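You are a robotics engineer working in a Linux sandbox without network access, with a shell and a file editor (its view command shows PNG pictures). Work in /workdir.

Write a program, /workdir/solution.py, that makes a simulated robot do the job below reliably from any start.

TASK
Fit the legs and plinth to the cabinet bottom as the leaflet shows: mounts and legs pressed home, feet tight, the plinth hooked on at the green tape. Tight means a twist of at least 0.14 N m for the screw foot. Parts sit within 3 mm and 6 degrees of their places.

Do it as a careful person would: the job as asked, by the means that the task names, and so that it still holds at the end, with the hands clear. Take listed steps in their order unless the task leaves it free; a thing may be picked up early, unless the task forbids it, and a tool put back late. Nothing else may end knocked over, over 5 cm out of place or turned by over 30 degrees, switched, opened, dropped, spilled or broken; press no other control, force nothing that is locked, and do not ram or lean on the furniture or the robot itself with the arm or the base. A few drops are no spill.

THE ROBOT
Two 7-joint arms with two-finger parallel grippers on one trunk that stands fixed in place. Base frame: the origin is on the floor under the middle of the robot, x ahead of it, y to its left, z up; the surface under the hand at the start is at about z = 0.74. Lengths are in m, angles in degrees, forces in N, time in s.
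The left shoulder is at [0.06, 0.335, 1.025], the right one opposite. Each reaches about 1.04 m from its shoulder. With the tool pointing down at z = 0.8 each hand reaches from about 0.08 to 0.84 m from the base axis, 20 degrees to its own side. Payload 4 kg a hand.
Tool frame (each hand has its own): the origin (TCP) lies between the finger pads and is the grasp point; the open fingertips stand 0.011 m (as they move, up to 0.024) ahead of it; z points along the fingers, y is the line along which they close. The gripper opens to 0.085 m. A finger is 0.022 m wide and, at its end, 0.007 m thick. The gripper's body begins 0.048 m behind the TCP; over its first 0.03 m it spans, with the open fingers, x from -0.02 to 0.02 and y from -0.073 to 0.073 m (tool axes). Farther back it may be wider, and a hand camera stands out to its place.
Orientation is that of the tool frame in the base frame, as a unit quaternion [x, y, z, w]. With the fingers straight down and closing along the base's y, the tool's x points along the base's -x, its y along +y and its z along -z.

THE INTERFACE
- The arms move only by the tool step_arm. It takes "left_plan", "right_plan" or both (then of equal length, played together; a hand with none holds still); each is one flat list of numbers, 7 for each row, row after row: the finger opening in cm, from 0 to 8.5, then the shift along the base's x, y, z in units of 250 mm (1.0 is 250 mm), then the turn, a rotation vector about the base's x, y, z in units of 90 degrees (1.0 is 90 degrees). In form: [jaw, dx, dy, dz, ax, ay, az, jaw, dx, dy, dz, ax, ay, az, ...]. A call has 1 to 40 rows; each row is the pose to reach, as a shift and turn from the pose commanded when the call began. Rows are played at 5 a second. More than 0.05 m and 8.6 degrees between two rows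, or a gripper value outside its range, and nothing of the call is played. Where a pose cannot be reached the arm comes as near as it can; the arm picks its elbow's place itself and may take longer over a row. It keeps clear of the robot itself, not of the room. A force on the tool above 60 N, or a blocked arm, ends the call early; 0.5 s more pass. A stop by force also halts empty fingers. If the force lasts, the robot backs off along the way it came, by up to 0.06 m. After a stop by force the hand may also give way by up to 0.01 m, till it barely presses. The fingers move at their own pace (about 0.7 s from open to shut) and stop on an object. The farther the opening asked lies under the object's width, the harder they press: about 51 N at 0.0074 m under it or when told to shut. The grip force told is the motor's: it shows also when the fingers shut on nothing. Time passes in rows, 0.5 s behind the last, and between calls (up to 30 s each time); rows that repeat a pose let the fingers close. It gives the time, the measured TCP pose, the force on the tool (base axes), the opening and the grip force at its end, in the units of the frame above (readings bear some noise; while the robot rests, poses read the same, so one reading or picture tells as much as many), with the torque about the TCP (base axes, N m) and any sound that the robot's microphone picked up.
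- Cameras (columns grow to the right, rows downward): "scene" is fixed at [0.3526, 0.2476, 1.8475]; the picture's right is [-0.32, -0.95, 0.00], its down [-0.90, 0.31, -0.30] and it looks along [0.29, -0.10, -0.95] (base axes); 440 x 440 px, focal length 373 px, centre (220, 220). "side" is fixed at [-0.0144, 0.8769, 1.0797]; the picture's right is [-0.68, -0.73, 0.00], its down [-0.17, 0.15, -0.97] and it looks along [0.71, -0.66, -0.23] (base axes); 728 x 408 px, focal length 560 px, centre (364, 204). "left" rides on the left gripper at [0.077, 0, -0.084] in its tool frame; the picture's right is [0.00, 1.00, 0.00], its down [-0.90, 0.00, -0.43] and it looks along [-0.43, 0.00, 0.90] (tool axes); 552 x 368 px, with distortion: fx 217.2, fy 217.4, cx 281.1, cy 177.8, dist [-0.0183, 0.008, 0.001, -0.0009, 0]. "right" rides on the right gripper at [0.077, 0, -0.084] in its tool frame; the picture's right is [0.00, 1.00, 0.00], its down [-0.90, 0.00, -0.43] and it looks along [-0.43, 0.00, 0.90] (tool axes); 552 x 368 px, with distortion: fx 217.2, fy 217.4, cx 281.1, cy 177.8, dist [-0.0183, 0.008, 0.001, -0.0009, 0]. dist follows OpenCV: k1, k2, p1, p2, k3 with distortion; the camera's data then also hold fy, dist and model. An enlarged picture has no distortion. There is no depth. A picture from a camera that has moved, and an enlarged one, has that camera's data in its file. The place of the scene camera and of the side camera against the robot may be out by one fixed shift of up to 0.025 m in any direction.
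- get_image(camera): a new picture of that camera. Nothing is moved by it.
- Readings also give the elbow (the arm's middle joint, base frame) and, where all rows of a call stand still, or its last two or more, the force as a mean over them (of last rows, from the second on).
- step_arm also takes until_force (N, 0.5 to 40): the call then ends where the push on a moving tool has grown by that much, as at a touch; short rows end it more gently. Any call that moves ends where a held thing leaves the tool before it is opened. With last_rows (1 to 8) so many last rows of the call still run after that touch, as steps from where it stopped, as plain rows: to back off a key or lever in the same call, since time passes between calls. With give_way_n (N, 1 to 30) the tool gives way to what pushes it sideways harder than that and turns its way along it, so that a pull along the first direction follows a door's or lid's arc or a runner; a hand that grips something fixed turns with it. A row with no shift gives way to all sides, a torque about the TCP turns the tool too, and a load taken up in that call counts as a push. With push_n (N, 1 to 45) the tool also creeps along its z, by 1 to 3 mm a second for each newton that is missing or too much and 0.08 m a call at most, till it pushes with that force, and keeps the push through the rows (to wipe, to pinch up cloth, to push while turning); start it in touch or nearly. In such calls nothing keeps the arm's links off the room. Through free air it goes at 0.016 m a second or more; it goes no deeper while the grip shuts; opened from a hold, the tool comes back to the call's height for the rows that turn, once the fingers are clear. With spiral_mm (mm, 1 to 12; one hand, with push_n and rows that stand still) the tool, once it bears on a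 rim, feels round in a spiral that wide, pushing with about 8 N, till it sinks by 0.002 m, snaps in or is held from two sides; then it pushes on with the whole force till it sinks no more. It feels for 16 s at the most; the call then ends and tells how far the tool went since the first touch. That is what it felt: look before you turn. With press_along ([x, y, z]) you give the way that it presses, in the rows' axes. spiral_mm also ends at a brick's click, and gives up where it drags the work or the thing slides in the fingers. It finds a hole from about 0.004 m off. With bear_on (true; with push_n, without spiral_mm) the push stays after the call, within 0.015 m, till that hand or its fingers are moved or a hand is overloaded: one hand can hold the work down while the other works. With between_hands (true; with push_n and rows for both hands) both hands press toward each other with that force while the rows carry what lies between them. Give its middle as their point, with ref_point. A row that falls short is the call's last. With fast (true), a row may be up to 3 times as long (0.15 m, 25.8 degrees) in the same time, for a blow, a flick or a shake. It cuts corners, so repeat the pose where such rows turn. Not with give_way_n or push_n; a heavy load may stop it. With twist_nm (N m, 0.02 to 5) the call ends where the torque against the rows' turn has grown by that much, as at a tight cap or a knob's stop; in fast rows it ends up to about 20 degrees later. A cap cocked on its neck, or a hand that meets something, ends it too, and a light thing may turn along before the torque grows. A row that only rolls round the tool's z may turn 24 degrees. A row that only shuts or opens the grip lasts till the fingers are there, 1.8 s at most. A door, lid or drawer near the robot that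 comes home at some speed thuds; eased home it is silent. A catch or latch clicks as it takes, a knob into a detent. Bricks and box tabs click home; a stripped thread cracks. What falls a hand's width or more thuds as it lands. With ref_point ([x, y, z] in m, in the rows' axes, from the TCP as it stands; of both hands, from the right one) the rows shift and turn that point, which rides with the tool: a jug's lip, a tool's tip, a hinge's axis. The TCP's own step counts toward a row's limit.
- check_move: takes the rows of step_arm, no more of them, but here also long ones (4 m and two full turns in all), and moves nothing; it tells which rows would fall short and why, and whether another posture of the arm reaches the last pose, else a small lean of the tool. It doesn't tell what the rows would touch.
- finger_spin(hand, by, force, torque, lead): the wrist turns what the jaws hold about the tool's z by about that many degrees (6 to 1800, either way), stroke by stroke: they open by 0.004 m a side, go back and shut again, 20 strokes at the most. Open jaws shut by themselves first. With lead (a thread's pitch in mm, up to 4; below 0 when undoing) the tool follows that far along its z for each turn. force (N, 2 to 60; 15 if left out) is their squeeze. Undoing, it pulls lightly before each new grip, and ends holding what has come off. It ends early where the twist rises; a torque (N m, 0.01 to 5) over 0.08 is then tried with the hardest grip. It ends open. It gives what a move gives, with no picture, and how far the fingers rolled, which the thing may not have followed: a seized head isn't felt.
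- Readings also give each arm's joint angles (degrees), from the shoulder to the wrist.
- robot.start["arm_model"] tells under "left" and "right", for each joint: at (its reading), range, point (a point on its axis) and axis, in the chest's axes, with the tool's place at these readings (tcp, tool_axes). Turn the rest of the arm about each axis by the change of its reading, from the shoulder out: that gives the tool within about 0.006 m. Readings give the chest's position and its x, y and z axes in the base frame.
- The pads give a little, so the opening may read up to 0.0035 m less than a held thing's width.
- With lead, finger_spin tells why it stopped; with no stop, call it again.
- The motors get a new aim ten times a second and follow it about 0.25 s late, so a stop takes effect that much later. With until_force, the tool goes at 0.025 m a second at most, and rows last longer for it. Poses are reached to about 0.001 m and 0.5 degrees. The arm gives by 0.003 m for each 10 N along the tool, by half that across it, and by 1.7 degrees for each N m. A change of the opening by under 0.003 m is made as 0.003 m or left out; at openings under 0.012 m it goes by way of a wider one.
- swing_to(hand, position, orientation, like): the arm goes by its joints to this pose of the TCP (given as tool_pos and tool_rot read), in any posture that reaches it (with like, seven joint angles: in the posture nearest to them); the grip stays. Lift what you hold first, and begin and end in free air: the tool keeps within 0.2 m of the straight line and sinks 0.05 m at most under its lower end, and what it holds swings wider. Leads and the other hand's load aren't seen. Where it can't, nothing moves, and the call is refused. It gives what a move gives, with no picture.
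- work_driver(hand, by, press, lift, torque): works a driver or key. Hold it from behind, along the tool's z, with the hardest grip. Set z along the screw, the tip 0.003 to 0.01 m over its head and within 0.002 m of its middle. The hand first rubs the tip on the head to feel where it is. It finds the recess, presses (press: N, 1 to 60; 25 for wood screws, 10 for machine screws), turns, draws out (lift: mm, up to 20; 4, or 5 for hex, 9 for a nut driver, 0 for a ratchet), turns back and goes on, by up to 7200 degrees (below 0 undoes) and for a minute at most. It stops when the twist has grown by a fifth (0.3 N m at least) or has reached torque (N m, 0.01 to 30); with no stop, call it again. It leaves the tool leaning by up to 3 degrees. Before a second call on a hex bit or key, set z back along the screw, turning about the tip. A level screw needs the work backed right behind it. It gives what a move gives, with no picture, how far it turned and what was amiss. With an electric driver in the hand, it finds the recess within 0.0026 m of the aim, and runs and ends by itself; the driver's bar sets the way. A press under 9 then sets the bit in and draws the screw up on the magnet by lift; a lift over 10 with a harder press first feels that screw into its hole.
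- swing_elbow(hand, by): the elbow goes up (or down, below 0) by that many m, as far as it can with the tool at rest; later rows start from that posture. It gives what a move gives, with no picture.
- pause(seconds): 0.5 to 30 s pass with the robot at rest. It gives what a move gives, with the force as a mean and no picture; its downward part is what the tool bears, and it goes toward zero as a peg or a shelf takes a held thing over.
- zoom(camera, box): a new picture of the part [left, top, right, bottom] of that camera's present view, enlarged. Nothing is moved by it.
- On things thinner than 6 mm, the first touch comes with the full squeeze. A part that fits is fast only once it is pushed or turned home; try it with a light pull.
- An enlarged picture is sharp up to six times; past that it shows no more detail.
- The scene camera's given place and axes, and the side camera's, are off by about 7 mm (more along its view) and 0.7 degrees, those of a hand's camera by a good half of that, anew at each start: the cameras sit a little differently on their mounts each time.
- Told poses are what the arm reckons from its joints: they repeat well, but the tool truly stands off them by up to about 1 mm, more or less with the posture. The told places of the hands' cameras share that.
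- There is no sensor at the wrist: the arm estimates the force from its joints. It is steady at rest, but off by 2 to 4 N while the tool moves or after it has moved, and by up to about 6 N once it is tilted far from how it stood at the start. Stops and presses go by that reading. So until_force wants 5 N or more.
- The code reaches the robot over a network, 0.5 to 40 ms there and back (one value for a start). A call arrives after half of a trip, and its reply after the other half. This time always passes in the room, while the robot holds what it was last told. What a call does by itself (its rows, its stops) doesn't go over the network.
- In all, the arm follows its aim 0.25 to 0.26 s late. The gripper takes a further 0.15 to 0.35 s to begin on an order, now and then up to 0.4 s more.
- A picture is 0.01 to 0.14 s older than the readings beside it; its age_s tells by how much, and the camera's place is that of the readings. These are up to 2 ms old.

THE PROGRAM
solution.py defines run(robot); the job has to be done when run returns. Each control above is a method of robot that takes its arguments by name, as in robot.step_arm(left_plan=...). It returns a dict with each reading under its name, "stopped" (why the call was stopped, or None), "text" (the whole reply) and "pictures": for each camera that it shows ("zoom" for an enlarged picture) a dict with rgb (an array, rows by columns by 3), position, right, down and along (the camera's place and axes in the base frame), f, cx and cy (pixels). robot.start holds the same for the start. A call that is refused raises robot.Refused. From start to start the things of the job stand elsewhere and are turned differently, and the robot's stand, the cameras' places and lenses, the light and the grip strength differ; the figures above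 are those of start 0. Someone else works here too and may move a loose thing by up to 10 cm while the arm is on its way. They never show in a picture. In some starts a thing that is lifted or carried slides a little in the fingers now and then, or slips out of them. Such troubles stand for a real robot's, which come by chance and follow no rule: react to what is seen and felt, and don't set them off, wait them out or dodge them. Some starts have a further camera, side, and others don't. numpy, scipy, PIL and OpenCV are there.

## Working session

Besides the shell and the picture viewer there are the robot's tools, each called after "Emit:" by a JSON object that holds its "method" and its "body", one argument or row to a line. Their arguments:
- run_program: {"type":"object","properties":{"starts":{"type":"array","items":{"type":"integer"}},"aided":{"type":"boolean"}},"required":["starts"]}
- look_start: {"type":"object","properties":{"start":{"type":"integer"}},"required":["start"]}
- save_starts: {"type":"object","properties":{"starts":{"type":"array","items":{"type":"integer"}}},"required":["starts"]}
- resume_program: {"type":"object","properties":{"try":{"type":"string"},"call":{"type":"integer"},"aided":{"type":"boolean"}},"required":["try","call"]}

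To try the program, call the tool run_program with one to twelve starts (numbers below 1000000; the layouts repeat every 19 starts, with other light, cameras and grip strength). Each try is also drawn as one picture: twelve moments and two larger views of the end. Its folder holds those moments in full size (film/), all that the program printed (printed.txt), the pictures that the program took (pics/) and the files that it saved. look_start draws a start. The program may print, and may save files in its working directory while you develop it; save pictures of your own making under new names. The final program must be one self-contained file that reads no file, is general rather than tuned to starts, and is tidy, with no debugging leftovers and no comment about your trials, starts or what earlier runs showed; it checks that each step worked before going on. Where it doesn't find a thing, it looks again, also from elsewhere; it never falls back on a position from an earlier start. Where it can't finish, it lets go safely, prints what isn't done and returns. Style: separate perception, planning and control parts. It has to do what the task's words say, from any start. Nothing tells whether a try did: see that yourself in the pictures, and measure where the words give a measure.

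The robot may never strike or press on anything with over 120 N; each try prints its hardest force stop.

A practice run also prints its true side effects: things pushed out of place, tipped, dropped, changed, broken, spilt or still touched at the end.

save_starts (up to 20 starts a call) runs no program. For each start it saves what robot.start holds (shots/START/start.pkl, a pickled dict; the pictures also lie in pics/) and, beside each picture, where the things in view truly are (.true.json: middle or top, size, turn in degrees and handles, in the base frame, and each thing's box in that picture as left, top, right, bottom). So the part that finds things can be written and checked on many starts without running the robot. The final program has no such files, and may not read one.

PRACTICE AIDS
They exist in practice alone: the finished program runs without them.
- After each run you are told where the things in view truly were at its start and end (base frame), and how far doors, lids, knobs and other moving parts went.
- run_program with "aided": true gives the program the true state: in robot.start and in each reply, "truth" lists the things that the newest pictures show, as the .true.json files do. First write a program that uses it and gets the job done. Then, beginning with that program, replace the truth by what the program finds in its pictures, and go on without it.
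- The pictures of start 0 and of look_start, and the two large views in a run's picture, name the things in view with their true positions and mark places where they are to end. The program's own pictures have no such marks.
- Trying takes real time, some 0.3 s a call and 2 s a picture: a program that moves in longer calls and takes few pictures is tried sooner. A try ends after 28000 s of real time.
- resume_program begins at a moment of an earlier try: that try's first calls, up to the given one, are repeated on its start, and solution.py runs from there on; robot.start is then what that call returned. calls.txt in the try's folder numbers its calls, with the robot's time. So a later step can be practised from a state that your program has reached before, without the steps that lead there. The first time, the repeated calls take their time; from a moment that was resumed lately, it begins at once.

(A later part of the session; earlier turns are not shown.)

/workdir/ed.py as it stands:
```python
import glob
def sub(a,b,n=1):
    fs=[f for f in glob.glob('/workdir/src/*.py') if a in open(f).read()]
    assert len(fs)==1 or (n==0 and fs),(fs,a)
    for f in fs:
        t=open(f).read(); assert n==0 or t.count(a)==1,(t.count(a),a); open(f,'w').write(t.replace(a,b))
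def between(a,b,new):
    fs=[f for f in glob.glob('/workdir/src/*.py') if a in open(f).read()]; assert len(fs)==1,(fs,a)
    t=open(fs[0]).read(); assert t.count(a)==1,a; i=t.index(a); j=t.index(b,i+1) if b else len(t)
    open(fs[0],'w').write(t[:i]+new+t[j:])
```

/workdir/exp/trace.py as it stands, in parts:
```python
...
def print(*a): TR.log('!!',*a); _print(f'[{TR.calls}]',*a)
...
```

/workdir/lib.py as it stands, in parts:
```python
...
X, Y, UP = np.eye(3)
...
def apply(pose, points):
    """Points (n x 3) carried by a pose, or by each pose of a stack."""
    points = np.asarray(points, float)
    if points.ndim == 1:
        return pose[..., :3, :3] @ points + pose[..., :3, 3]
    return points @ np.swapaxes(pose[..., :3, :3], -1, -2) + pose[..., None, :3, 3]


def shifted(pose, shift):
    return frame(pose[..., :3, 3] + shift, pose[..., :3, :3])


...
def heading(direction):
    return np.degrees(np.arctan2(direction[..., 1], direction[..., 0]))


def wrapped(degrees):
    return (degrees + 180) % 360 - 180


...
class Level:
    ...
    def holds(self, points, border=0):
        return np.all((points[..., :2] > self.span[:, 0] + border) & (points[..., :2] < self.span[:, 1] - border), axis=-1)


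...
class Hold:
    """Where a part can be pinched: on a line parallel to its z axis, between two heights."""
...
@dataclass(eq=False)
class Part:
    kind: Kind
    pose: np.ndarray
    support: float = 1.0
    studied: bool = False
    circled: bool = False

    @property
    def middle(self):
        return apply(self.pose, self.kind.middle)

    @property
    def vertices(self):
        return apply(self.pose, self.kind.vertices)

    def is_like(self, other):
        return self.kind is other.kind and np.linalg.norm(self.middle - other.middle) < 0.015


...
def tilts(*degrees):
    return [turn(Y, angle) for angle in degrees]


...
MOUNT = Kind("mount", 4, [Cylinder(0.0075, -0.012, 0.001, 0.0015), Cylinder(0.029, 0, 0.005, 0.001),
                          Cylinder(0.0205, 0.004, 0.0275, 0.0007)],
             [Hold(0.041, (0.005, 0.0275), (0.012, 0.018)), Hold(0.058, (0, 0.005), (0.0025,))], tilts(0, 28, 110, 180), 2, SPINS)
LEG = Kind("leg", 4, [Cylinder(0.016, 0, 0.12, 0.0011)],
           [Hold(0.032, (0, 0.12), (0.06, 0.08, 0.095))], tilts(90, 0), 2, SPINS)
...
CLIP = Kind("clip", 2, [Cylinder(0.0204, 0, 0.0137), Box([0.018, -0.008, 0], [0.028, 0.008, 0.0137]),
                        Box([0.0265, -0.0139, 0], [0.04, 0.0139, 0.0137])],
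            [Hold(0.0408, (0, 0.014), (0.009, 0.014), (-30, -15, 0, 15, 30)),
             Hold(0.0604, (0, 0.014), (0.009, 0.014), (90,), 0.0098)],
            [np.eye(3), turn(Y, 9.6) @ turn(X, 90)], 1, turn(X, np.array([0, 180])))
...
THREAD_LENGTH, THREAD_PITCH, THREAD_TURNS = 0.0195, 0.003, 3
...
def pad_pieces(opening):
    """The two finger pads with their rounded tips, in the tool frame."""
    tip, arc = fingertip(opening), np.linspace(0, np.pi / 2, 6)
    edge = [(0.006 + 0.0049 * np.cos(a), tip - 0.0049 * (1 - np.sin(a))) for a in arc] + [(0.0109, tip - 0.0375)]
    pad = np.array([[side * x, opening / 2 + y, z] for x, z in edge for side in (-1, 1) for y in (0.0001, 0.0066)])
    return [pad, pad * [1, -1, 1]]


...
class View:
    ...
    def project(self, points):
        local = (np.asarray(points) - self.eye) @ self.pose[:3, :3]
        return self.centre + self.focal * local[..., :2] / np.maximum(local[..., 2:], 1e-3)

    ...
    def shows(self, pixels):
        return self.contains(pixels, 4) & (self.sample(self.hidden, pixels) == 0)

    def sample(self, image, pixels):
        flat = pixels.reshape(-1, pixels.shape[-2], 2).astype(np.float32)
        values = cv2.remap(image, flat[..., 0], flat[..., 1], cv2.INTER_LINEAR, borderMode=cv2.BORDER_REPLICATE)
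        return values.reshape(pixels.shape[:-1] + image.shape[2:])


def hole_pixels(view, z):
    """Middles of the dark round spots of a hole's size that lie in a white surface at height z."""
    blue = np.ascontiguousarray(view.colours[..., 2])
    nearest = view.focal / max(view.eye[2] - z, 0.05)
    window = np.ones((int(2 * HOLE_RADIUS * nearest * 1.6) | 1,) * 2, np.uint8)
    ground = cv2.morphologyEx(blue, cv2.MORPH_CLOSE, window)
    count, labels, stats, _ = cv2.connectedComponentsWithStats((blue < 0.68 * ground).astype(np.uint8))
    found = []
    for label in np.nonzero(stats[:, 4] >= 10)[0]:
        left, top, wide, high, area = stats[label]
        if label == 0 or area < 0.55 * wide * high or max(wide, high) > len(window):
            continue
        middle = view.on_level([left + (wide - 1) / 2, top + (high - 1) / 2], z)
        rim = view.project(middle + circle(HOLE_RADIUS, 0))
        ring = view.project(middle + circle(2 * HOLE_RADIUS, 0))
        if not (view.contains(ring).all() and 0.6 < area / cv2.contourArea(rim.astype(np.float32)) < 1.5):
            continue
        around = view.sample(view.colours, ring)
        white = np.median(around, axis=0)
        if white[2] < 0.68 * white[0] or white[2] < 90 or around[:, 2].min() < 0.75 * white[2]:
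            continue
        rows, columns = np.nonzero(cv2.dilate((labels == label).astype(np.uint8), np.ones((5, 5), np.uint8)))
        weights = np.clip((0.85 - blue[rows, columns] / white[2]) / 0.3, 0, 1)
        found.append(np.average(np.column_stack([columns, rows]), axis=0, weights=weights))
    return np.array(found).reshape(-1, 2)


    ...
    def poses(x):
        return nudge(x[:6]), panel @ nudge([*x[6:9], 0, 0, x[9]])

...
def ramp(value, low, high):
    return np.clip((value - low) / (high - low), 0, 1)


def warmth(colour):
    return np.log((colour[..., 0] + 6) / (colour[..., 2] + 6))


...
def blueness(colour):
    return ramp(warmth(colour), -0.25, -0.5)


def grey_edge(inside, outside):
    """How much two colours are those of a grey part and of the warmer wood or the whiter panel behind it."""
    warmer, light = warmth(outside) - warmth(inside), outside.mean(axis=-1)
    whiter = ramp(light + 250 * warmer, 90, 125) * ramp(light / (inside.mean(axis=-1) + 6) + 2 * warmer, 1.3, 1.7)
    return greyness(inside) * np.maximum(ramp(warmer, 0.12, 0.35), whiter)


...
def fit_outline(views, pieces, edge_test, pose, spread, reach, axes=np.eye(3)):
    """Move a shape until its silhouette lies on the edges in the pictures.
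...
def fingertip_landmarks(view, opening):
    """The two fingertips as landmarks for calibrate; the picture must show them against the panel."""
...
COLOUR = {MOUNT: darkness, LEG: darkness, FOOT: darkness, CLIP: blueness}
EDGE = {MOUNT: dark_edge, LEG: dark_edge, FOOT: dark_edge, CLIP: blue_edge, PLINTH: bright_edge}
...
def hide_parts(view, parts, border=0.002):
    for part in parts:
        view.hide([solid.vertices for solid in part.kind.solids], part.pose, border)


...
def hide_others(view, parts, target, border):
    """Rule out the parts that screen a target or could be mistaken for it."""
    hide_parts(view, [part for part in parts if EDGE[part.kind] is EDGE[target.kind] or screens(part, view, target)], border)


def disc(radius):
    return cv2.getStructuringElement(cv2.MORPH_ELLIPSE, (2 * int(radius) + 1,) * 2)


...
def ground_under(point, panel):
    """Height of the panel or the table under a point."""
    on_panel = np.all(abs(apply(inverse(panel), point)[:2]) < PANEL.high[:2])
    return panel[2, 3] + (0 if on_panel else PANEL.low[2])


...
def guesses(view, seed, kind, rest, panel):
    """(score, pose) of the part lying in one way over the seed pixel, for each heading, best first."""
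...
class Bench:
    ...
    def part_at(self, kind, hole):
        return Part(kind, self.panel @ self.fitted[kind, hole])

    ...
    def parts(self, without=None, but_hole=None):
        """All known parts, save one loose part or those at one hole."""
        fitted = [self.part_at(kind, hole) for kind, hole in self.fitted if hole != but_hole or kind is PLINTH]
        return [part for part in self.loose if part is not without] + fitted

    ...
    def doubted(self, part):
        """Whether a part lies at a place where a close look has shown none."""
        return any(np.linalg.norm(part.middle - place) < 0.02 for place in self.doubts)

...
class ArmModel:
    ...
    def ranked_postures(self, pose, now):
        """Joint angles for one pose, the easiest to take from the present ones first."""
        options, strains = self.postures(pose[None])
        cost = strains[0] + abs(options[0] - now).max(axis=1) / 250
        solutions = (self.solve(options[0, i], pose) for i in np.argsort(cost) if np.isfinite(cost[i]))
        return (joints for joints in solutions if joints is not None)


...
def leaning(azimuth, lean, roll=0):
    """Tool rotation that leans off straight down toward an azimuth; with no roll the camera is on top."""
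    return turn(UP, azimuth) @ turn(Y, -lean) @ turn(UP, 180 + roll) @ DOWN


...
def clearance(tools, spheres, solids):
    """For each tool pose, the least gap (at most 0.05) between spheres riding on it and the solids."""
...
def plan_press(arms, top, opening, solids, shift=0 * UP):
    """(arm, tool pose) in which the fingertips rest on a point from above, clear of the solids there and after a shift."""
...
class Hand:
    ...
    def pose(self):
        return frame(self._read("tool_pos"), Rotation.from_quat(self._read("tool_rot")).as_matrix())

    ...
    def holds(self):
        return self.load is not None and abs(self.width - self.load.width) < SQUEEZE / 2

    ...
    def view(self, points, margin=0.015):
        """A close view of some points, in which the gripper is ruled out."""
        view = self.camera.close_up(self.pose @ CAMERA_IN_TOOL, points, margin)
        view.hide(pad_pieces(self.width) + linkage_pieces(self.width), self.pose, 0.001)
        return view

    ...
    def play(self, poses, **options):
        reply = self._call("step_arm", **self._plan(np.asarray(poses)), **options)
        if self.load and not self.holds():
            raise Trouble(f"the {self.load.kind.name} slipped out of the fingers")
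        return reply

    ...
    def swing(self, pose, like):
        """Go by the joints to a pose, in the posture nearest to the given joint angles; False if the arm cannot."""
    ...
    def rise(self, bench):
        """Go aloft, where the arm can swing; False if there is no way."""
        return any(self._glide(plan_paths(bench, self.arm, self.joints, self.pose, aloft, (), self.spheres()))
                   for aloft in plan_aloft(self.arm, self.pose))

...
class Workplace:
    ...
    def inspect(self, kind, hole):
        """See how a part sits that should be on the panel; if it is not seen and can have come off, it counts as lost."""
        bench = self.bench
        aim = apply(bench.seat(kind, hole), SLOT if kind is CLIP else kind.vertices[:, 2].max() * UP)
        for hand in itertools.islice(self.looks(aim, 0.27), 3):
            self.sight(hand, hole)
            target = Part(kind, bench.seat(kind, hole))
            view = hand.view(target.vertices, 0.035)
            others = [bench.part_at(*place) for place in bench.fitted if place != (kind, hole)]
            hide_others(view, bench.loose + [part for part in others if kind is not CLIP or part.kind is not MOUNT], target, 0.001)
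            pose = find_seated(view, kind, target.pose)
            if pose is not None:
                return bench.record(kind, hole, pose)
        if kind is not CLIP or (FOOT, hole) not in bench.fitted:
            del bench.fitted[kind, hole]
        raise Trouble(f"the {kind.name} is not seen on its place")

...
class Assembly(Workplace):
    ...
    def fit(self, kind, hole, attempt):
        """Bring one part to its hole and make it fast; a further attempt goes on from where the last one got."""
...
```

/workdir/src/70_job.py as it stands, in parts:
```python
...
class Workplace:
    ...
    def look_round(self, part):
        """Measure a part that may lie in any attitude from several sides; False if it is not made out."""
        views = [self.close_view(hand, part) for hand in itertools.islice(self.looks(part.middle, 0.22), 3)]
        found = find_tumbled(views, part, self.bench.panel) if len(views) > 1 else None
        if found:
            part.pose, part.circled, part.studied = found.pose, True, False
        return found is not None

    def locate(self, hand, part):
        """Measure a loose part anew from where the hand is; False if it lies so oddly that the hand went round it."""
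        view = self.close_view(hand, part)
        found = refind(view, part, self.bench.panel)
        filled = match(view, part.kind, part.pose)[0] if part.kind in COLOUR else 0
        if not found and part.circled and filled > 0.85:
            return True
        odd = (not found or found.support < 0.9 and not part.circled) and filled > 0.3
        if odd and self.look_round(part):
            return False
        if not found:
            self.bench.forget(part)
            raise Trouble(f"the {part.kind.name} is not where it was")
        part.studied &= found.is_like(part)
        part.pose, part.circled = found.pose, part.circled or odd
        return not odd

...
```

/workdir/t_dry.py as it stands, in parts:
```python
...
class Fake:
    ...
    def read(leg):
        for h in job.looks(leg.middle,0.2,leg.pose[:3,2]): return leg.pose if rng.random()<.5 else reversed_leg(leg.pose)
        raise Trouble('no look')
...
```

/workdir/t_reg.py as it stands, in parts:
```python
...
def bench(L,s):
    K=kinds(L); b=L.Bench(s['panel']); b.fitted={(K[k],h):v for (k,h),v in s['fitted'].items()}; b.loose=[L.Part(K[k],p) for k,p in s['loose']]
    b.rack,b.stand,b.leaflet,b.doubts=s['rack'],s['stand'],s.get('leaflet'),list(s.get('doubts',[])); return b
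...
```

```bash
cd /workdir && export OMP_NUM_THREADS=1 OPENBLAS_NUM_THREADS=1; nohup python3 t_reg.py survey 029 028 > /tmp/r1.txt 2>&1 &
cd /workdir && export OMP_NUM_THREADS=1 OPENBLAS_NUM_THREADS=1; nohup python3 t_reg.py search 028 029 > /tmp/r2.txt 2>&1 &
sleep 5; cd /workdir && grep -n "circled" src/*.py && cat > e.py <<'E'
from ed import *
sub('''class Part:
    kind: Kind
    pose: np.ndarray
    support: float = 1.0
    studied: bool = False
    circled: bool = False
''','''class Part:
    """A part on the table or the panel. circled counts how often it was measured from all round at this place."""
    kind: Kind
    pose: np.ndarray
    support: float = 1.0
    studied: bool = False
    circled: int = 0
''')
sub('''            part.pose, part.circled, part.studied = found.pose, True, False
''','''            part.circled = 1 + part.circled * found.is_like(part)
            part.pose, part.studied = found.pose, False
''')
sub('''        if not found and part.circled and filled > 0.85:
''','''        if not found and part.circled and filled > (0.85 if part.circled == 1 else 0.4):
''')
sub('''part.circled or odd''','''max(part.circled, int(odd))''')
E
python3 e.py; sed -n '/def look_round/,/def study/p' src/70_job.py; cat src/40_kinematics.py
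```

```text
src/15_parts.py:84:    circled: bool = False
src/35_bench.py:76:        self.loose = [part for part in earlier if part.circled and np.min(match(view, part.kind, part.pose)) > 0.6]
src/70_job.py:65:        earlier = [part for part in bench.loose if not part.circled]
src/70_job.py:77:        for part in [part for part in bench.loose if part.kind in COLOUR and not part.circled and not bench.doubted(part)]:
src/70_job.py:102:            part.pose, part.circled, part.studied = found.pose, True, False
src/70_job.py:110:        if not found and part.circled and filled > 0.85:
src/70_job.py:112:        odd = (not found or found.support < 0.9 and not part.circled) and filled > 0.3
src/70_job.py:119:        part.pose, part.circled = found.pose, part.circled or odd
    def look_round(self, part):
        """Measure a part that may lie in any attitude from several sides; False if it is not made out."""
        views = [self.close_view(hand, part) for hand in itertools.islice(self.looks(part.middle, 0.22), 3)]
        found = find_tumbled(views, part, self.bench.panel) if len(views) > 1 else None
        if found:
            part.circled = 1 + part.circled * found.is_like(part)
            part.pose, part.studied = found.pose, False
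        return found is not None

    def locate(self, hand, part):
        """Measure a loose part anew from where the hand is; False if it lies so oddly that the hand went round it."""
        view = self.close_view(hand, part)
        found = refind(view, part, self.bench.panel)
        filled = match(view, part.kind, part.pose)[0] if part.kind in COLOUR else 0
        if not found and part.circled and filled > (0.85 if part.circled == 1 else 0.4):
            return True
        odd = (not found or found.support < 0.9 and not part.circled) and filled > 0.3
        if odd and self.look_round(part):
            return False
        if not found:
            self.bench.forget(part)
            raise Trouble(f"the {part.kind.name} is not where it was")
        part.studied &= found.is_like(part)
        part.pose, part.circled = found.pose, max(part.circled, int(odd))
        return not odd

    def study(self, part):
# ======================================================================================
# Planning
# ======================================================================================

class ArmModel:
    """Kinematics of one arm: where its joints put the tool, and which poses it reaches well."""

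    SWIVELS = np.array([-45, -20, 0, 20, 45])
    MARGINS = np.array([5, 5, 5, 0, 5, 2, 12])
    ELBOW_UP = np.array([[-180, 180], [-2, 110], [-100, 100], *[[-180, 180]] * 4])

    def __init__(self, model, chest):
        points = apply(chest, np.array(model["point"]))
        axes = unit(np.array(model["axis"]) @ chest[:3, :3].T)
        tool = chest @ frame(model["tcp"], Rotation.from_matrix(np.array(model["tool_axes"]).T).as_matrix())
        for joint in reversed(range(7)):
            undo = turned(np.eye(4), turn(axes[joint], -model["at"][joint]), points[joint])
            points[joint + 1:] = apply(undo, points[joint + 1:])
            axes[joint + 1:] = axes[joint + 1:] @ undo[:3, :3].T
            tool = undo @ tool
        self.points, self.axes, self.tool = points, axes, tool
        self.limits = np.clip(model["range"], self.ELBOW_UP[:, :1], self.ELBOW_UP[:, 1:])
        self.signs = np.sign([axis[1 if joint % 2 else 2] for joint, axis in enumerate(axes)])
        self.shoulder = np.array([points[0, 0], points[0, 1], points[1, 2]])
        self.upper, self.fore = points[3, 2] - points[1, 2], points[5, 2] - points[3, 2]
        self.hand = tool[2, 3] - points[5, 2]
        self.outward = np.sign(self.shoulder[1])

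    def chain(self, joints):
        """The tool's pose, and a point on each joint's axis and that axis, at these joint angles."""
        pose, points, axes = np.eye(4), np.empty((7, 3)), np.empty((7, 3))
        rotations = Rotation.from_rotvec(self.axes * joints[:, None], degrees=True).as_matrix()
        for joint, (point, rotation) in enumerate(zip(self.points, rotations)):
            points[joint], axes[joint] = pose[:3, :3] @ point + pose[:3, 3], pose[:3, :3] @ self.axes[joint]
            pose[:3, :3] = pose[:3, :3] @ rotation
            pose[:3, 3] = points[joint] - pose[:3, :3] @ point
        return pose @ self.tool, points, axes

    def postures(self, poses):
        """Approximate joint angles (poses x options x 7) and how strained each option is."""
        wrist = poses[:, :3, 3] - self.hand * poses[:, :3, 2] - self.shoulder
        span = np.linalg.norm(wrist, axis=1)
        length = np.clip(span, 0.2, self.upper + self.fore - 1e-4)
        along = unit(wrist)
        above = unit(UP - along * along[:, 2:])
        foot = (self.upper ** 2 - self.fore ** 2 + length ** 2) / (2 * length)
        rise = np.sqrt(np.maximum(self.upper ** 2 - foot ** 2, 0))
        options, strains = [], []
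        for swivel in self.SWIVELS:
            side = np.cos(np.radians(swivel)) * above + np.sin(np.radians(swivel)) * np.cross(above, along)
            elbow = along * foot[:, None] + side * rise[:, None]
            q1, q2 = heading(elbow), angle_between(elbow, UP)
            base = turn(UP, q1) @ turn(Y, q2)
            forearm = np.einsum("nji,nj->ni", base, along * length[:, None] - elbow)
            q3, q4 = heading(forearm), angle_between(forearm, UP)
            base = base @ turn(UP, q3) @ turn(Y, q4)
            rest = np.swapaxes(base, 1, 2) @ poses[:, :3, :3] @ self.tool[:3, :3].T
            q5, q6 = heading(rest[:, :, 2]), angle_between(rest[:, :, 2], UP)
            q7 = np.degrees(np.arctan2(rest[:, 2, 1], -rest[:, 2, 0]))
            for wrist_angles in ((q5, q6, q7), (q5 + 180, -q6, q7 + 180)):
                joints = wrapped(np.column_stack([q1, q2, q3, q4, *wrist_angles]) * self.signs)
                options.append(joints)
                strains.append(self._strain(joints, span) + 0.3 * ((swivel * self.outward - 10) / 45) ** 2)
        return np.stack(options, axis=1), np.stack(strains, axis=1)

    def _strain(self, joints, span):
        room = self.room(joints)
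        room[:, 3] = self.limits[3, 1] - joints[:, 3]
        slack = self.upper + self.fore - span
        strain = np.sum(np.maximum(1 - room / [30, 15, 30, 12, 70, 15, 45], 0) ** 2, axis=1)
        strain += 1.5 * np.maximum(1 - slack / 0.05, 0) ** 2 + 0.3 * np.maximum(1 - abs(joints[:, 5]) / 20, 0)
        strain += 0.3 * (joints[:, 4] / 120) ** 2
        return np.where(np.all(room > self.MARGINS + 3, axis=1) & (slack > 0.004), strain, np.inf)

    def strain(self, poses):
        """The least strain with which each pose is reached; infinite where it is not."""
        return self.postures(poses)[1].min(axis=1)

    def solve(self, joints, pose):
        """The joint angles nearest to the given ones that put the tool at a pose; None if there are none."""
        for _ in range(10):
            tool, points, axes = self.chain(joints)
            spin = np.radians(rotation_vector(pose[:3, :3] @ tool[:3, :3].T))
            error = np.concatenate([pose[:3, 3] - tool[:3, 3], 0.3 * spin])
            jacobian = np.hstack([np.cross(axes, tool[:3, 3] - points), 0.3 * axes]).T
            joints = joints + np.degrees(jacobian.T @ np.linalg.solve(jacobian @ jacobian.T + 1e-4 * np.eye(6), error))
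            if np.linalg.norm(error) < 0.002:
                return joints
        return None

    def room(self, joints):
        return np.minimum(joints - self.limits[:, 0], self.limits[:, 1] - joints)

    def follow(self, joints, waypoints):
        """The joint angles in which the arm ends a straight way through poses; None if a joint runs toward its end."""
        margins = np.minimum(self.MARGINS, self.room(joints) - 2)
        for pose in along(waypoints, 0.04):
            joints = self.solve(joints, pose)
            if joints is None or np.any(self.room(joints) < margins):
                return None
        return joints

    def ranked_postures(self, pose, now):
        """Joint angles for one pose, the easiest to take from the present ones first."""
        options, strains = self.postures(pose[None])
        cost = strains[0] + abs(options[0] - now).max(axis=1) / 250
        solutions = (self.solve(options[0, i], pose) for i in np.argsort(cost) if np.isfinite(cost[i]))
        return (joints for joints in solutions if joints is not None)
```

```bash
cd /workdir && cat > e.py <<'E'
from ed import *
sub('circled counts how often it was measured from all round at this place.','circled counts how often a hand went round it where it lies.')
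E
python3 e.py; sleep 420; cut -c1-220 /tmp/r1.txt /tmp/r2.txt; cat build.py; cat src/*.py > /tmp/all.py; python3 - <<'E'
import ast,re,collections
s=open('/tmp/all.py').read(); t=ast.parse(s)
names=collections.Counter(re.findall(r'[A-Za-z_]\w*',s))
defs=[n.name for n in ast.walk(t) if isinstance(n,(ast.FunctionDef,ast.ClassDef))]
defs+=[x.id for n in ast.walk(t) if isinstance(n,ast.Assign) for tg in n.targets for x in ast.walk(tg) if isinstance(x,ast.Name)]
defs+=[x.attr for n in ast.walk(t) if isinstance(n,ast.Assign) for tg in n.targets for x in ast.walk(tg) if isinstance(x,ast.Attribute)]
print('unused',sorted({d for d in defs if names[d]<2}))
for f in ast.walk(t):
    if isinstance(f,ast.FunctionDef):
        loads={x.id for x in ast.walk(f) if isinstance(x,ast.Name) and isinstance(x.ctx,ast.Load)}
        st={x.id for x in ast.walk(f) if isinstance(x,ast.Name) and isinstance(x.ctx,ast.Store)}|{a.arg for a in f.args.args}
        u=st-loads-{'_','self'}
        if u: print(f.name,u)
L=s.split('\n'); print(collections.Counter(len(l)//10*10 for l in L if len(l)>110))
print([l for l in L if '#' in l and '====' not in l])
E
```

```text
search 514 [[0.0, 3.0, 0.0], [0.0, 3.0, 0.0]] []
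import sys,glob
parts=[open(f).read().strip('\n') for f in sorted(glob.glob('/workdir/src/*.py'))]
text='\n\n\n'.join(parts)+'\n'
open('/workdir/lib.py','w').write(text)
for f in sys.argv[1:]: text+='\n\n'+open(f).read()
open('/workdir/solution.py','w').write(text)
compile(text,'solution.py','exec'); print(len(text.splitlines()),'lines')
unused ['run']
hole_pixels {'count'}
Counter({110: 91, 120: 33, 130: 12})
['# Geometry', '# Where each kind sits over its hole, how far above that it first meets what takes it, and at what height it is surely in.', '# Perception', '# Planning', '# Control', '# Job']
```

```bash
cd /workdir && awk 'length>120 {print FILENAME":"FNR": "$0}' src/*.py | sed 's/^src\///' | cut -c1-175
```

```text
15_parts.py:39:         return np.all((points[..., :2] > self.span[:, 0] + border) & (points[..., :2] < self.span[:, 1] - border), axis=-1)
15_parts.py:115:              [Hold(0.041, (0.005, 0.0275), (0.012, 0.018)), Hold(0.058, (0, 0.005), (0.0025,))], tilts(0, 28, 110, 180), 2, SPINS)
15_parts.py:119:             [Hold(0.0564, (0.021, 0.033), (0.027,)), Hold(0.041, (0, 0.021), (0.009,))], tilts(0, 70, 90, 180), 1, SPINS)
15_parts.py:148: # Where each kind sits over its hole, how far above that it first meets what takes it, and at what height it is surely in.
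15_parts.py:191:     half += [[x, across, depth, 0.006] for x in (-0.014, 0.014) for across, depth in ((0.012, -0.054), (y + 0.005, z - 0.054))]
25_outline.py:35:     return np.maximum(grey_edge(inside, outside), 0.6 * dark * ramp(outside.mean(axis=-1) / (inside.mean(axis=-1) + 6), 1.1, 1.5))
25_outline.py:39:     return ramp(warmth(inside), -0.1, -0.35) * ramp(warmth(outside) - warmth(inside), 0.15, 0.45) * (1 - blueness(outside))
25_outline.py:122:             weights = clarity / (1 + (offsets / (0.35 * span)) ** 2) ** (1 if share > 0.5 else 2) / (1 + 0.05 * span) ** 2
30_finding.py:38:     hide_parts(view, [part for part in parts if EDGE[part.kind] is EDGE[target.kind] or screens(part, view, target)], border)
30_finding.py:73:     tape = cv2.dilate((is_green(view.colours) & (view.colours[..., 1] > 0.55 * white)).astype(np.uint8), disc(0.006 * scale))
30_finding.py:92:     """The table top that the panel lies on, as far as the arms can reach: it ends where a line shows hardly any of it."""
30_finding.py:101:         limits.append((max([places[0], *beyond[beyond < panel[axis, 3]]]), min([places[-1], *beyond[beyond > panel[axis, 3]]])))
30_finding.py:122:     inside, outside, shown = view.sample(view.colours, pixels - gap), view.sample(view.colours, pixels + gap), view.shows(pixels)
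30_finding.py:139:         offsets = grid[np.mean(np.sum((view.project(apply(pose, points)) + grid - seed) * normals, axis=2) > 0, axis=1) > 0.75]
30_finding.py:149:     return fit_outline(views, kind.pieces, EDGE[kind], pose, [0.01, 0.01, 0.002 if kind is MOUNT else 0.0005, 0, 0, 10], reach)
30_finding.py:173:         score = fit.support * min(1, fit.seen / (0.75 if kind is LEG else 0.45)) * (1.05 if fit.pose[2, 2] > 0.99 else 1)
30_finding.py:280:     rests = [rest for rest in kind.rests if abs(angle_between(rest[:, 2], UP) - angle_between(part.pose[:3, 2], UP)) < 35]
30_finding.py:293:     """The part as it lies near its known place in any attitude, from views of several sides; None if none suits them."""
30_finding.py:298:               for _, pose in guesses(view, view.project(part.middle), kind, attitude, panel)[:3] for lift in (-0.012, 0, 0.012)]
30_finding.py:301:     fits = [fit for fit in fits if fit.support > 0.6 and fit.seen > 0.4 and apply(fit.pose, kind.vertices)[:, 2].min() > table - 0.005]
30_finding.py:302:     return max((Part(kind, fit.pose, fit.support + 0.2 * fit.seen) for fit in fits), key=lambda found: found.support, default=None)
35_bench.py:56:         return sum(kind.count for kind in kinds) - sum(part.kind in kinds and not self.doubted(part) for part in self.parts())
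35_bench.py:60:         top = max([0] + [self.part_at(*place).vertices[:, 2].max() - self.panel[2, 3] for place in self.fitted if place[1] == hole])
45_planner.py:44:         links = [[x, side * (hold.width / 2 - 0.002), tip - 0.047] for x in (-0.02, -0.01, 0, 0.01, 0.02) for side in (-1, 1)]
45_planner.py:55:                 cost = 1.5 * max(1 - contact / min(0.025, np.ptp(hold.heights)), 0) + 0.003 * abs(wrapped(2 * spin) % 180)
45_planner.py:157:         retakes = np.array([table if settled(part.kind, stage) is stage else grasp_table(bench, arms, part, settled(part.kind, stage))[0]
45_planner.py:205:     rotations = np.array([leaning(azimuth, lean, roll * arm.outward) for lean, roll in ((20, 180), (10, -90), (10, 0), (10, 90))])
45_planner.py:208:     rotations = np.array([leaning(azimuth * share, lean, roll) for share in (0, 1) for lean in (0, 15, 30) for roll in (0, 180)])
45_planner.py:245:     """(arm, tool pose) in which the fingertips rest on a point from above, clear of the solids there and after a shift."""
45_planner.py:263:     gaps = [clearance(shifted(part.pose, share * shifts), skin_spheres(part.kind), solids) for share in (0, 0.3, 0.6, 1)]
45_planner.py:265:     free = (np.min(gaps, axis=0) > np.maximum(np.minimum(gaps[0], 0.005) - 0.002, -0.006)) & bench.table.holds(ends, 0.05)
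45_planner.py:275:         rotations = np.array([leaning(heading(centre - arm.shoulder) + angle, lean) for angle in np.arange(90, -91, -STROKE_STEP)])
60_control.py:31:         low, high = (np.clip(self.first["f"] * (local[:, :2] + side * margin) / depth + [self.first["cx"], self.first["cy"]],
60_control.py:99:             spins[row] = min(spins[row], spins[row] - 360 * unit(spins[row]), key=lambda s: np.linalg.norm(s - spins[row - 1]))
60_control.py:100:         rows = np.column_stack([np.full(len(poses), 100 * self.jaw), (poses[:, :3, 3] - self.pose[:3, 3]) / 0.25, spins / 90])
60_control.py:172:         stopped = self.play(shifted(poses, -np.outer(angles / 360 * THREAD_PITCH, UP))[angles < limit], twist_nm=torque)["stopped"]
60_control.py:224:         if not ((bench is None or self.rise(bench)) and self.swing(self.home, next(self.arm.ranked_postures(self.home, np.zeros(7))))):
70_job.py:6: HOLE_NAMES = ("near hole at the tape", "far hole at the tape", "near hole away from the tape", "far hole away from the tape")
70_job.py:57:                 tips = fingertip_landmarks(hand.view(apply(hand.pose, np.vstack(pad_pieces(hand.width))), 0.012), hand.width)
70_job.py:62:         """Look over the table; the hands search for what the scene camera does not show, and go round what has strayed."""
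70_job.py:77:         for part in [part for part in bench.loose if part.kind in COLOUR and not part.circled and not bench.doubted(part)]:
70_job.py:227:         """See how a part sits that should be on the panel; if it is not seen and can have come off, it counts as lost."""
70_job.py:235:             hide_others(view, bench.loose + [part for part in others if kind is not CLIP or part.kind is not MOUNT], target, 0.001)
70_job.py:373:         index, tool = plan_press(self.arms, apply(self.bench.seat(kind, hole), top * UP), opening, self.bench.things(but_hole=hole))
```

```bash
cd /workdir && cat src/*.py > /tmp/before.py && cat > e.py <<'E'
from ed import *
import glob
def brk(key,at,indent):
    """break the line that contains key before the text at"""
    fs=[f for f in glob.glob('src/*.py') if key in open(f).read()]; assert len(fs)==1,(key,fs)
    L=open(fs[0]).read().split('\n'); ix=[i for i,l in enumerate(L) if key in l]; assert len(ix)==1,key
    l=L[ix[0]]; j=l.rindex(at); col=indent if isinstance(indent,int) else l.index(indent)
    L[ix[0]]=l[:j].rstrip()+'\n'+' '*col+l[j:]; open(fs[0],'w').write('\n'.join(L))
brk('return np.all((points[..., :2] > self.span','& (points','(points[..., :2] >')
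brk('tilts(0, 28, 110, 180)','tilts(','[Hold(0.041')
brk('tilts(0, 70, 90, 180)','tilts(','[Hold(0.0564')
brk('half += [[x, across, depth, 0.006]','for across','[x, across')
brk('return np.maximum(grey_edge(inside, outside), 0.6','0.6 * dark','grey_edge')
brk('hide_parts(view, [part for part in parts if EDGE','if EDGE','part for part')
brk('tape = cv2.dilate((is_green','disc(','(is_green')
brk('limits.append((max([places[0]','min([','max([')
brk('offsets = grid[np.mean(np.sum','axis=1) >','np.sum(')
brk('return fit_outline(views, kind.pieces, EDGE[kind], pose, [0.01, 0.01, 0.002','[0.01, 0.01, 0.002','views, kind')
brk('rests = [rest for rest in kind.rests if abs','if abs','rest for')
brk('for _, pose in guesses(view, view.project(part.middle), kind, attitude','for lift','for _, pose')
brk('fits = [fit for fit in fits if fit.support > 0.6 and fit.seen > 0.4','and apply','fit for fit')
brk('return max((Part(kind, fit.pose, fit.support + 0.2','key=','(Part(')
brk('top = max([0] + [self.part_at','for place','self.part_at')
brk('links = [[x, side * (hold.width','for x in','[x, side')
brk('retakes = np.array([table if','else grasp_table','table if')
brk('leaning(azimuth, lean, roll * arm.outward)','for lean','leaning(')
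brk('leaning(azimuth * share, lean, roll)','for share','leaning(')
brk('gaps = [clearance(shifted(part.pose, share * shifts)','for share','clearance(')
brk('leaning(heading(centre - arm.shoulder) + angle','for angle','leaning(')
brk('low, high = (np.clip(self.first["f"]','+ [self.first["cx"]','self.first["f"]')
brk('spins[row] = min(spins[row]','key=','spins[row], spins')
brk('rows = np.column_stack([np.full(len(poses)','(poses[:, :3, 3] -','np.full')
brk('HOLE_NAMES = (','"near hole away','"near hole at')
brk('for part in [part for part in bench.loose if part.kind in COLOUR','if part.kind','part for part in bench')
brk('index, tool = plan_press(self.arms, apply(self.bench.seat','self.bench.things','self.arms')
sub('''    return ramp(warmth(inside), -0.1, -0.35) * ramp(warmth(outside) - warmth(inside), 0.15, 0.45) * (1 - blueness(outside))
''','''    return (ramp(warmth(inside), -0.1, -0.35) * ramp(warmth(outside) - warmth(inside), 0.15, 0.45)
            * (1 - blueness(outside)))
''')
sub('''            weights = clarity / (1 + (offsets / (0.35 * span)) ** 2) ** (1 if share > 0.5 else 2) / (1 + 0.05 * span) ** 2
''','''            weights = (clarity / (1 + (offsets / (0.35 * span)) ** 2) ** (1 if share > 0.5 else 2)
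                       / (1 + 0.05 * span) ** 2)
''')
sub('''        score = fit.support * min(1, fit.seen / (0.75 if kind is LEG else 0.45)) * (1.05 if fit.pose[2, 2] > 0.99 else 1)
''','''        score = (fit.support * min(1, fit.seen / (0.75 if kind is LEG else 0.45))
                 * (1.05 if fit.pose[2, 2] > 0.99 else 1))
''')
sub('''        return sum(kind.count for kind in kinds) - sum(part.kind in kinds and not self.doubted(part) for part in self.parts())
''','''        return (sum(kind.count for kind in kinds)
                - sum(part.kind in kinds and not self.doubted(part) for part in self.parts()))
''')
sub('''                cost = 1.5 * max(1 - contact / min(0.025, np.ptp(hold.heights)), 0) + 0.003 * abs(wrapped(2 * spin) % 180)
''','''                cost = (1.5 * max(1 - contact / min(0.025, np.ptp(hold.heights)), 0)
                        + 0.003 * abs(wrapped(2 * spin) % 180))
''')
sub('''# Where each kind sits over its hole, how far above that it first meets what takes it, and at what height it is surely in.''',
    '''# Where each kind sits over its hole, how far above that it first meets what takes it, and where it is surely in.''')
E
python3 e.py && cat src/*.py > /tmp/after.py && python3 -c "
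import ast
print('same tree:', ast.dump(ast.parse(open('/tmp/before.py').read()))==ast.dump(ast.parse(open('/tmp/after.py').read())))" && cat > e.py <<'E'
from ed import *
sub('''"""The table top that the panel lies on, as far as the arms can reach: it ends where a line shows hardly any of it."""''',
    '''"""The table top under the panel, as far as the arms can reach: it ends where a line shows hardly any of it."""''')
sub('''"""The part as it lies near its known place in any attitude, from views of several sides; None if none suits them."""''',
    '''"""The part as it lies near its known place in any attitude, from views of several sides; None if none fits."""''')
sub('''"""(arm, tool pose) in which the fingertips rest on a point from above, clear of the solids there and after a shift."""''',
    '''"""(arm, tool pose) with the fingertips on a point from above, clear of the solids there and after a shift."""''')
sub('''"""Look over the table; the hands search for what the scene camera does not show, and go round what has strayed."""''',
    '''"""Look over the table; the hands search for what the scene camera misses, and go round what has strayed."""''')
sub('''"""See how a part sits that should be on the panel; if it is not seen and can have come off, it counts as lost."""''',
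    '''"""See how a part sits that should be on the panel; one that is not seen and can come off counts as lost."""''')
sub('''    inside, outside, shown = view.sample(view.colours, pixels - gap), view.sample(view.colours, pixels + gap), view.shows(pixels)
    colour = COLOUR[kind](inside)
''','''    inside, outside = view.sample(view.colours, pixels - gap), view.sample(view.colours, pixels + gap)
    colour, shown = COLOUR[kind](inside), view.shows(pixels)
''')
sub('''    free = (np.min(gaps, axis=0) > np.maximum(np.minimum(gaps[0], 0.005) - 0.002, -0.006)) & bench.table.holds(ends, 0.05)
    free &= [ground_under(end, bench.panel) == ground for end in ends]
''','''    free = np.min(gaps, axis=0) > np.maximum(np.minimum(gaps[0], 0.005) - 0.002, -0.006)
    free &= bench.table.holds(ends, 0.05) & [ground_under(end, bench.panel) == ground for end in ends]
''')
sub('''        stopped = self.play(shifted(poses, -np.outer(angles / 360 * THREAD_PITCH, UP))[angles < limit], twist_nm=torque)["stopped"]
''','''        helix = shifted(poses, -np.outer(angles / 360 * THREAD_PITCH, UP))
        stopped = self.play(helix[angles < limit], twist_nm=torque)["stopped"]
''')
sub('''        if not ((bench is None or self.rise(bench)) and self.swing(self.home, next(self.arm.ranked_postures(self.home, np.zeros(7))))):
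''','''        posture = next(self.arm.ranked_postures(self.home, np.zeros(7)))
        if not ((bench is None or self.rise(bench)) and self.swing(self.home, posture)):
''')
sub('''                tips = fingertip_landmarks(hand.view(apply(hand.pose, np.vstack(pad_pieces(hand.width))), 0.012), hand.width)
''','''                pads = apply(hand.pose, np.vstack(pad_pieces(hand.width)))
                tips = fingertip_landmarks(hand.view(pads, 0.012), hand.width)
''')
sub('''            others = [bench.part_at(*place) for place in bench.fitted if place != (kind, hole)]
            hide_others(view, bench.loose + [part for part in others if kind is not CLIP or part.kind is not MOUNT], target, 0.001)
''','''            others = [bench.part_at(*place) for place in bench.fitted
                      if place != (kind, hole) and (kind is not CLIP or place[0] is not MOUNT)]
            hide_others(view, bench.loose + others, target, 0.001)
''')
sub('''    count, labels, stats, _ = cv2''','''    _, labels, stats, _ = cv2''')
E
python3 e.py; awk 'length>120 {print FILENAME":"FNR": "$0}' src/*.py; diff /tmp/before.py /tmp/after.py | grep '^>' | cut -c1-130 | head -70; cat /tmp/r1.txt
```

```text
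same tree: True
>         return np.all((points[..., :2] > self.span[:, 0] + border)
>                       & (points[..., :2] < self.span[:, 1] - border), axis=-1)
>              [Hold(0.041, (0.005, 0.0275), (0.012, 0.018)), Hold(0.058, (0, 0.005), (0.0025,))],
>              tilts(0, 28, 110, 180), 2, SPINS)
>             [Hold(0.0564, (0.021, 0.033), (0.027,)), Hold(0.041, (0, 0.021), (0.009,))],
>             tilts(0, 70, 90, 180), 1, SPINS)
> # Where each kind sits over its hole, how far above that it first meets what takes it, and where it is surely in.
>     half += [[x, across, depth, 0.006] for x in (-0.014, 0.014)
>              for across, depth in ((0.012, -0.054), (y + 0.005, z - 0.054))]
>     return np.maximum(grey_edge(inside, outside),
>                       0.6 * dark * ramp(outside.mean(axis=-1) / (inside.mean(axis=-1) + 6), 1.1, 1.5))
>     return (ramp(warmth(inside), -0.1, -0.35) * ramp(warmth(outside) - warmth(inside), 0.15, 0.45)
>             * (1 - blueness(outside)))
>             weights = (clarity / (1 + (offsets / (0.35 * span)) ** 2) ** (1 if share > 0.5 else 2)
>                        / (1 + 0.05 * span) ** 2)
>     hide_parts(view, [part for part in parts
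>                       if EDGE[part.kind] is EDGE[target.kind] or screens(part, view, target)], border)
>     tape = cv2.dilate((is_green(view.colours) & (view.colours[..., 1] > 0.55 * white)).astype(np.uint8),
>                       disc(0.006 * scale))
>         limits.append((max([places[0], *beyond[beyond < panel[axis, 3]]]),
>                        min([places[-1], *beyond[beyond > panel[axis, 3]]])))
>         offsets = grid[np.mean(np.sum((view.project(apply(pose, points)) + grid - seed) * normals, axis=2) > 0,
>                                axis=1) > 0.75]
>     return fit_outline(views, kind.pieces, EDGE[kind], pose,
>                        [0.01, 0.01, 0.002 if kind is MOUNT else 0.0005, 0, 0, 10], reach)
>         score = (fit.support * min(1, fit.seen / (0.75 if kind is LEG else 0.45))
>                  * (1.05 if fit.pose[2, 2] > 0.99 else 1))
>     rests = [rest for rest in kind.rests
>              if abs(angle_between(rest[:, 2], UP) - angle_between(part.pose[:3, 2], UP)) < 35]
>               for _, pose in guesses(view, view.project(part.middle), kind, attitude, panel)[:3]
>               for lift in (-0.012, 0, 0.012)]
>     fits = [fit for fit in fits if fit.support > 0.6 and fit.seen > 0.4
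>             and apply(fit.pose, kind.vertices)[:, 2].min() > table - 0.005]
>     return max((Part(kind, fit.pose, fit.support + 0.2 * fit.seen) for fit in fits),
>                key=lambda found: found.support, default=None)
>         return (sum(kind.count for kind in kinds)
>                 - sum(part.kind in kinds and not self.doubted(part) for part in self.parts()))
>         top = max([0] + [self.part_at(*place).vertices[:, 2].max() - self.panel[2, 3]
>                          for place in self.fitted if place[1] == hole])
>         links = [[x, side * (hold.width / 2 - 0.002), tip - 0.047]
>                  for x in (-0.02, -0.01, 0, 0.01, 0.02) for side in (-1, 1)]
>                 cost = (1.5 * max(1 - contact / min(0.025, np.ptp(hold.heights)), 0)
>                         + 0.003 * abs(wrapped(2 * spin) % 180))
>         retakes = np.array([table if settled(part.kind, stage) is stage
>                             else grasp_table(bench, arms, part, settled(part.kind, stage))[0]
>     rotations = np.array([leaning(azimuth, lean, roll * arm.outward)
>                           for lean, roll in ((20, 180), (10, -90), (10, 0), (10, 90))])
>     rotations = np.array([leaning(azimuth * share, lean, roll)
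>                           for share in (0, 1) for lean in (0, 15, 30) for roll in (0, 180)])
>     gaps = [clearance(shifted(part.pose, share * shifts), skin_spheres(part.kind), solids)
>             for share in (0, 0.3, 0.6, 1)]
>         rotations = np.array([leaning(heading(centre - arm.shoulder) + angle, lean)
>                               for angle in np.arange(90, -91, -STROKE_STEP)])
>         low, high = (np.clip(self.first["f"] * (local[:, :2] + side * margin) / depth
>                              + [self.first["cx"], self.first["cy"]],
>             spins[row] = min(spins[row], spins[row] - 360 * unit(spins[row]),
>                              key=lambda s: np.linalg.norm(s - spins[row - 1]))
>         rows = np.column_stack([np.full(len(poses), 100 * self.jaw),
>                                 (poses[:, :3, 3] - self.pose[:3, 3]) / 0.25, spins / 90])
> HOLE_NAMES = ("near hole at the tape", "far hole at the tape",
>               "near hole away from the tape", "far hole away from the tape")
>         for part in [part for part in bench.loose
>                      if part.kind in COLOUR and not part.circled and not bench.doubted(part)]:
>         index, tool = plan_press(self.arms, apply(self.bench.seat(kind, hole), top * UP), opening,
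>                                  self.bench.things(but_hole=hole))
```

```bash
cd /workdir && python3 build.py && wc -l solution.py && python3 -c "import solution; print('ok')" && cat /tmp/r1.txt | tail -20; pgrep -fa t_reg; ls runs | tail -5
```

```text
2261 lines
2261 solution.py
ok
029_start90
029_start91
030_start88
031_start88
032_start88
```

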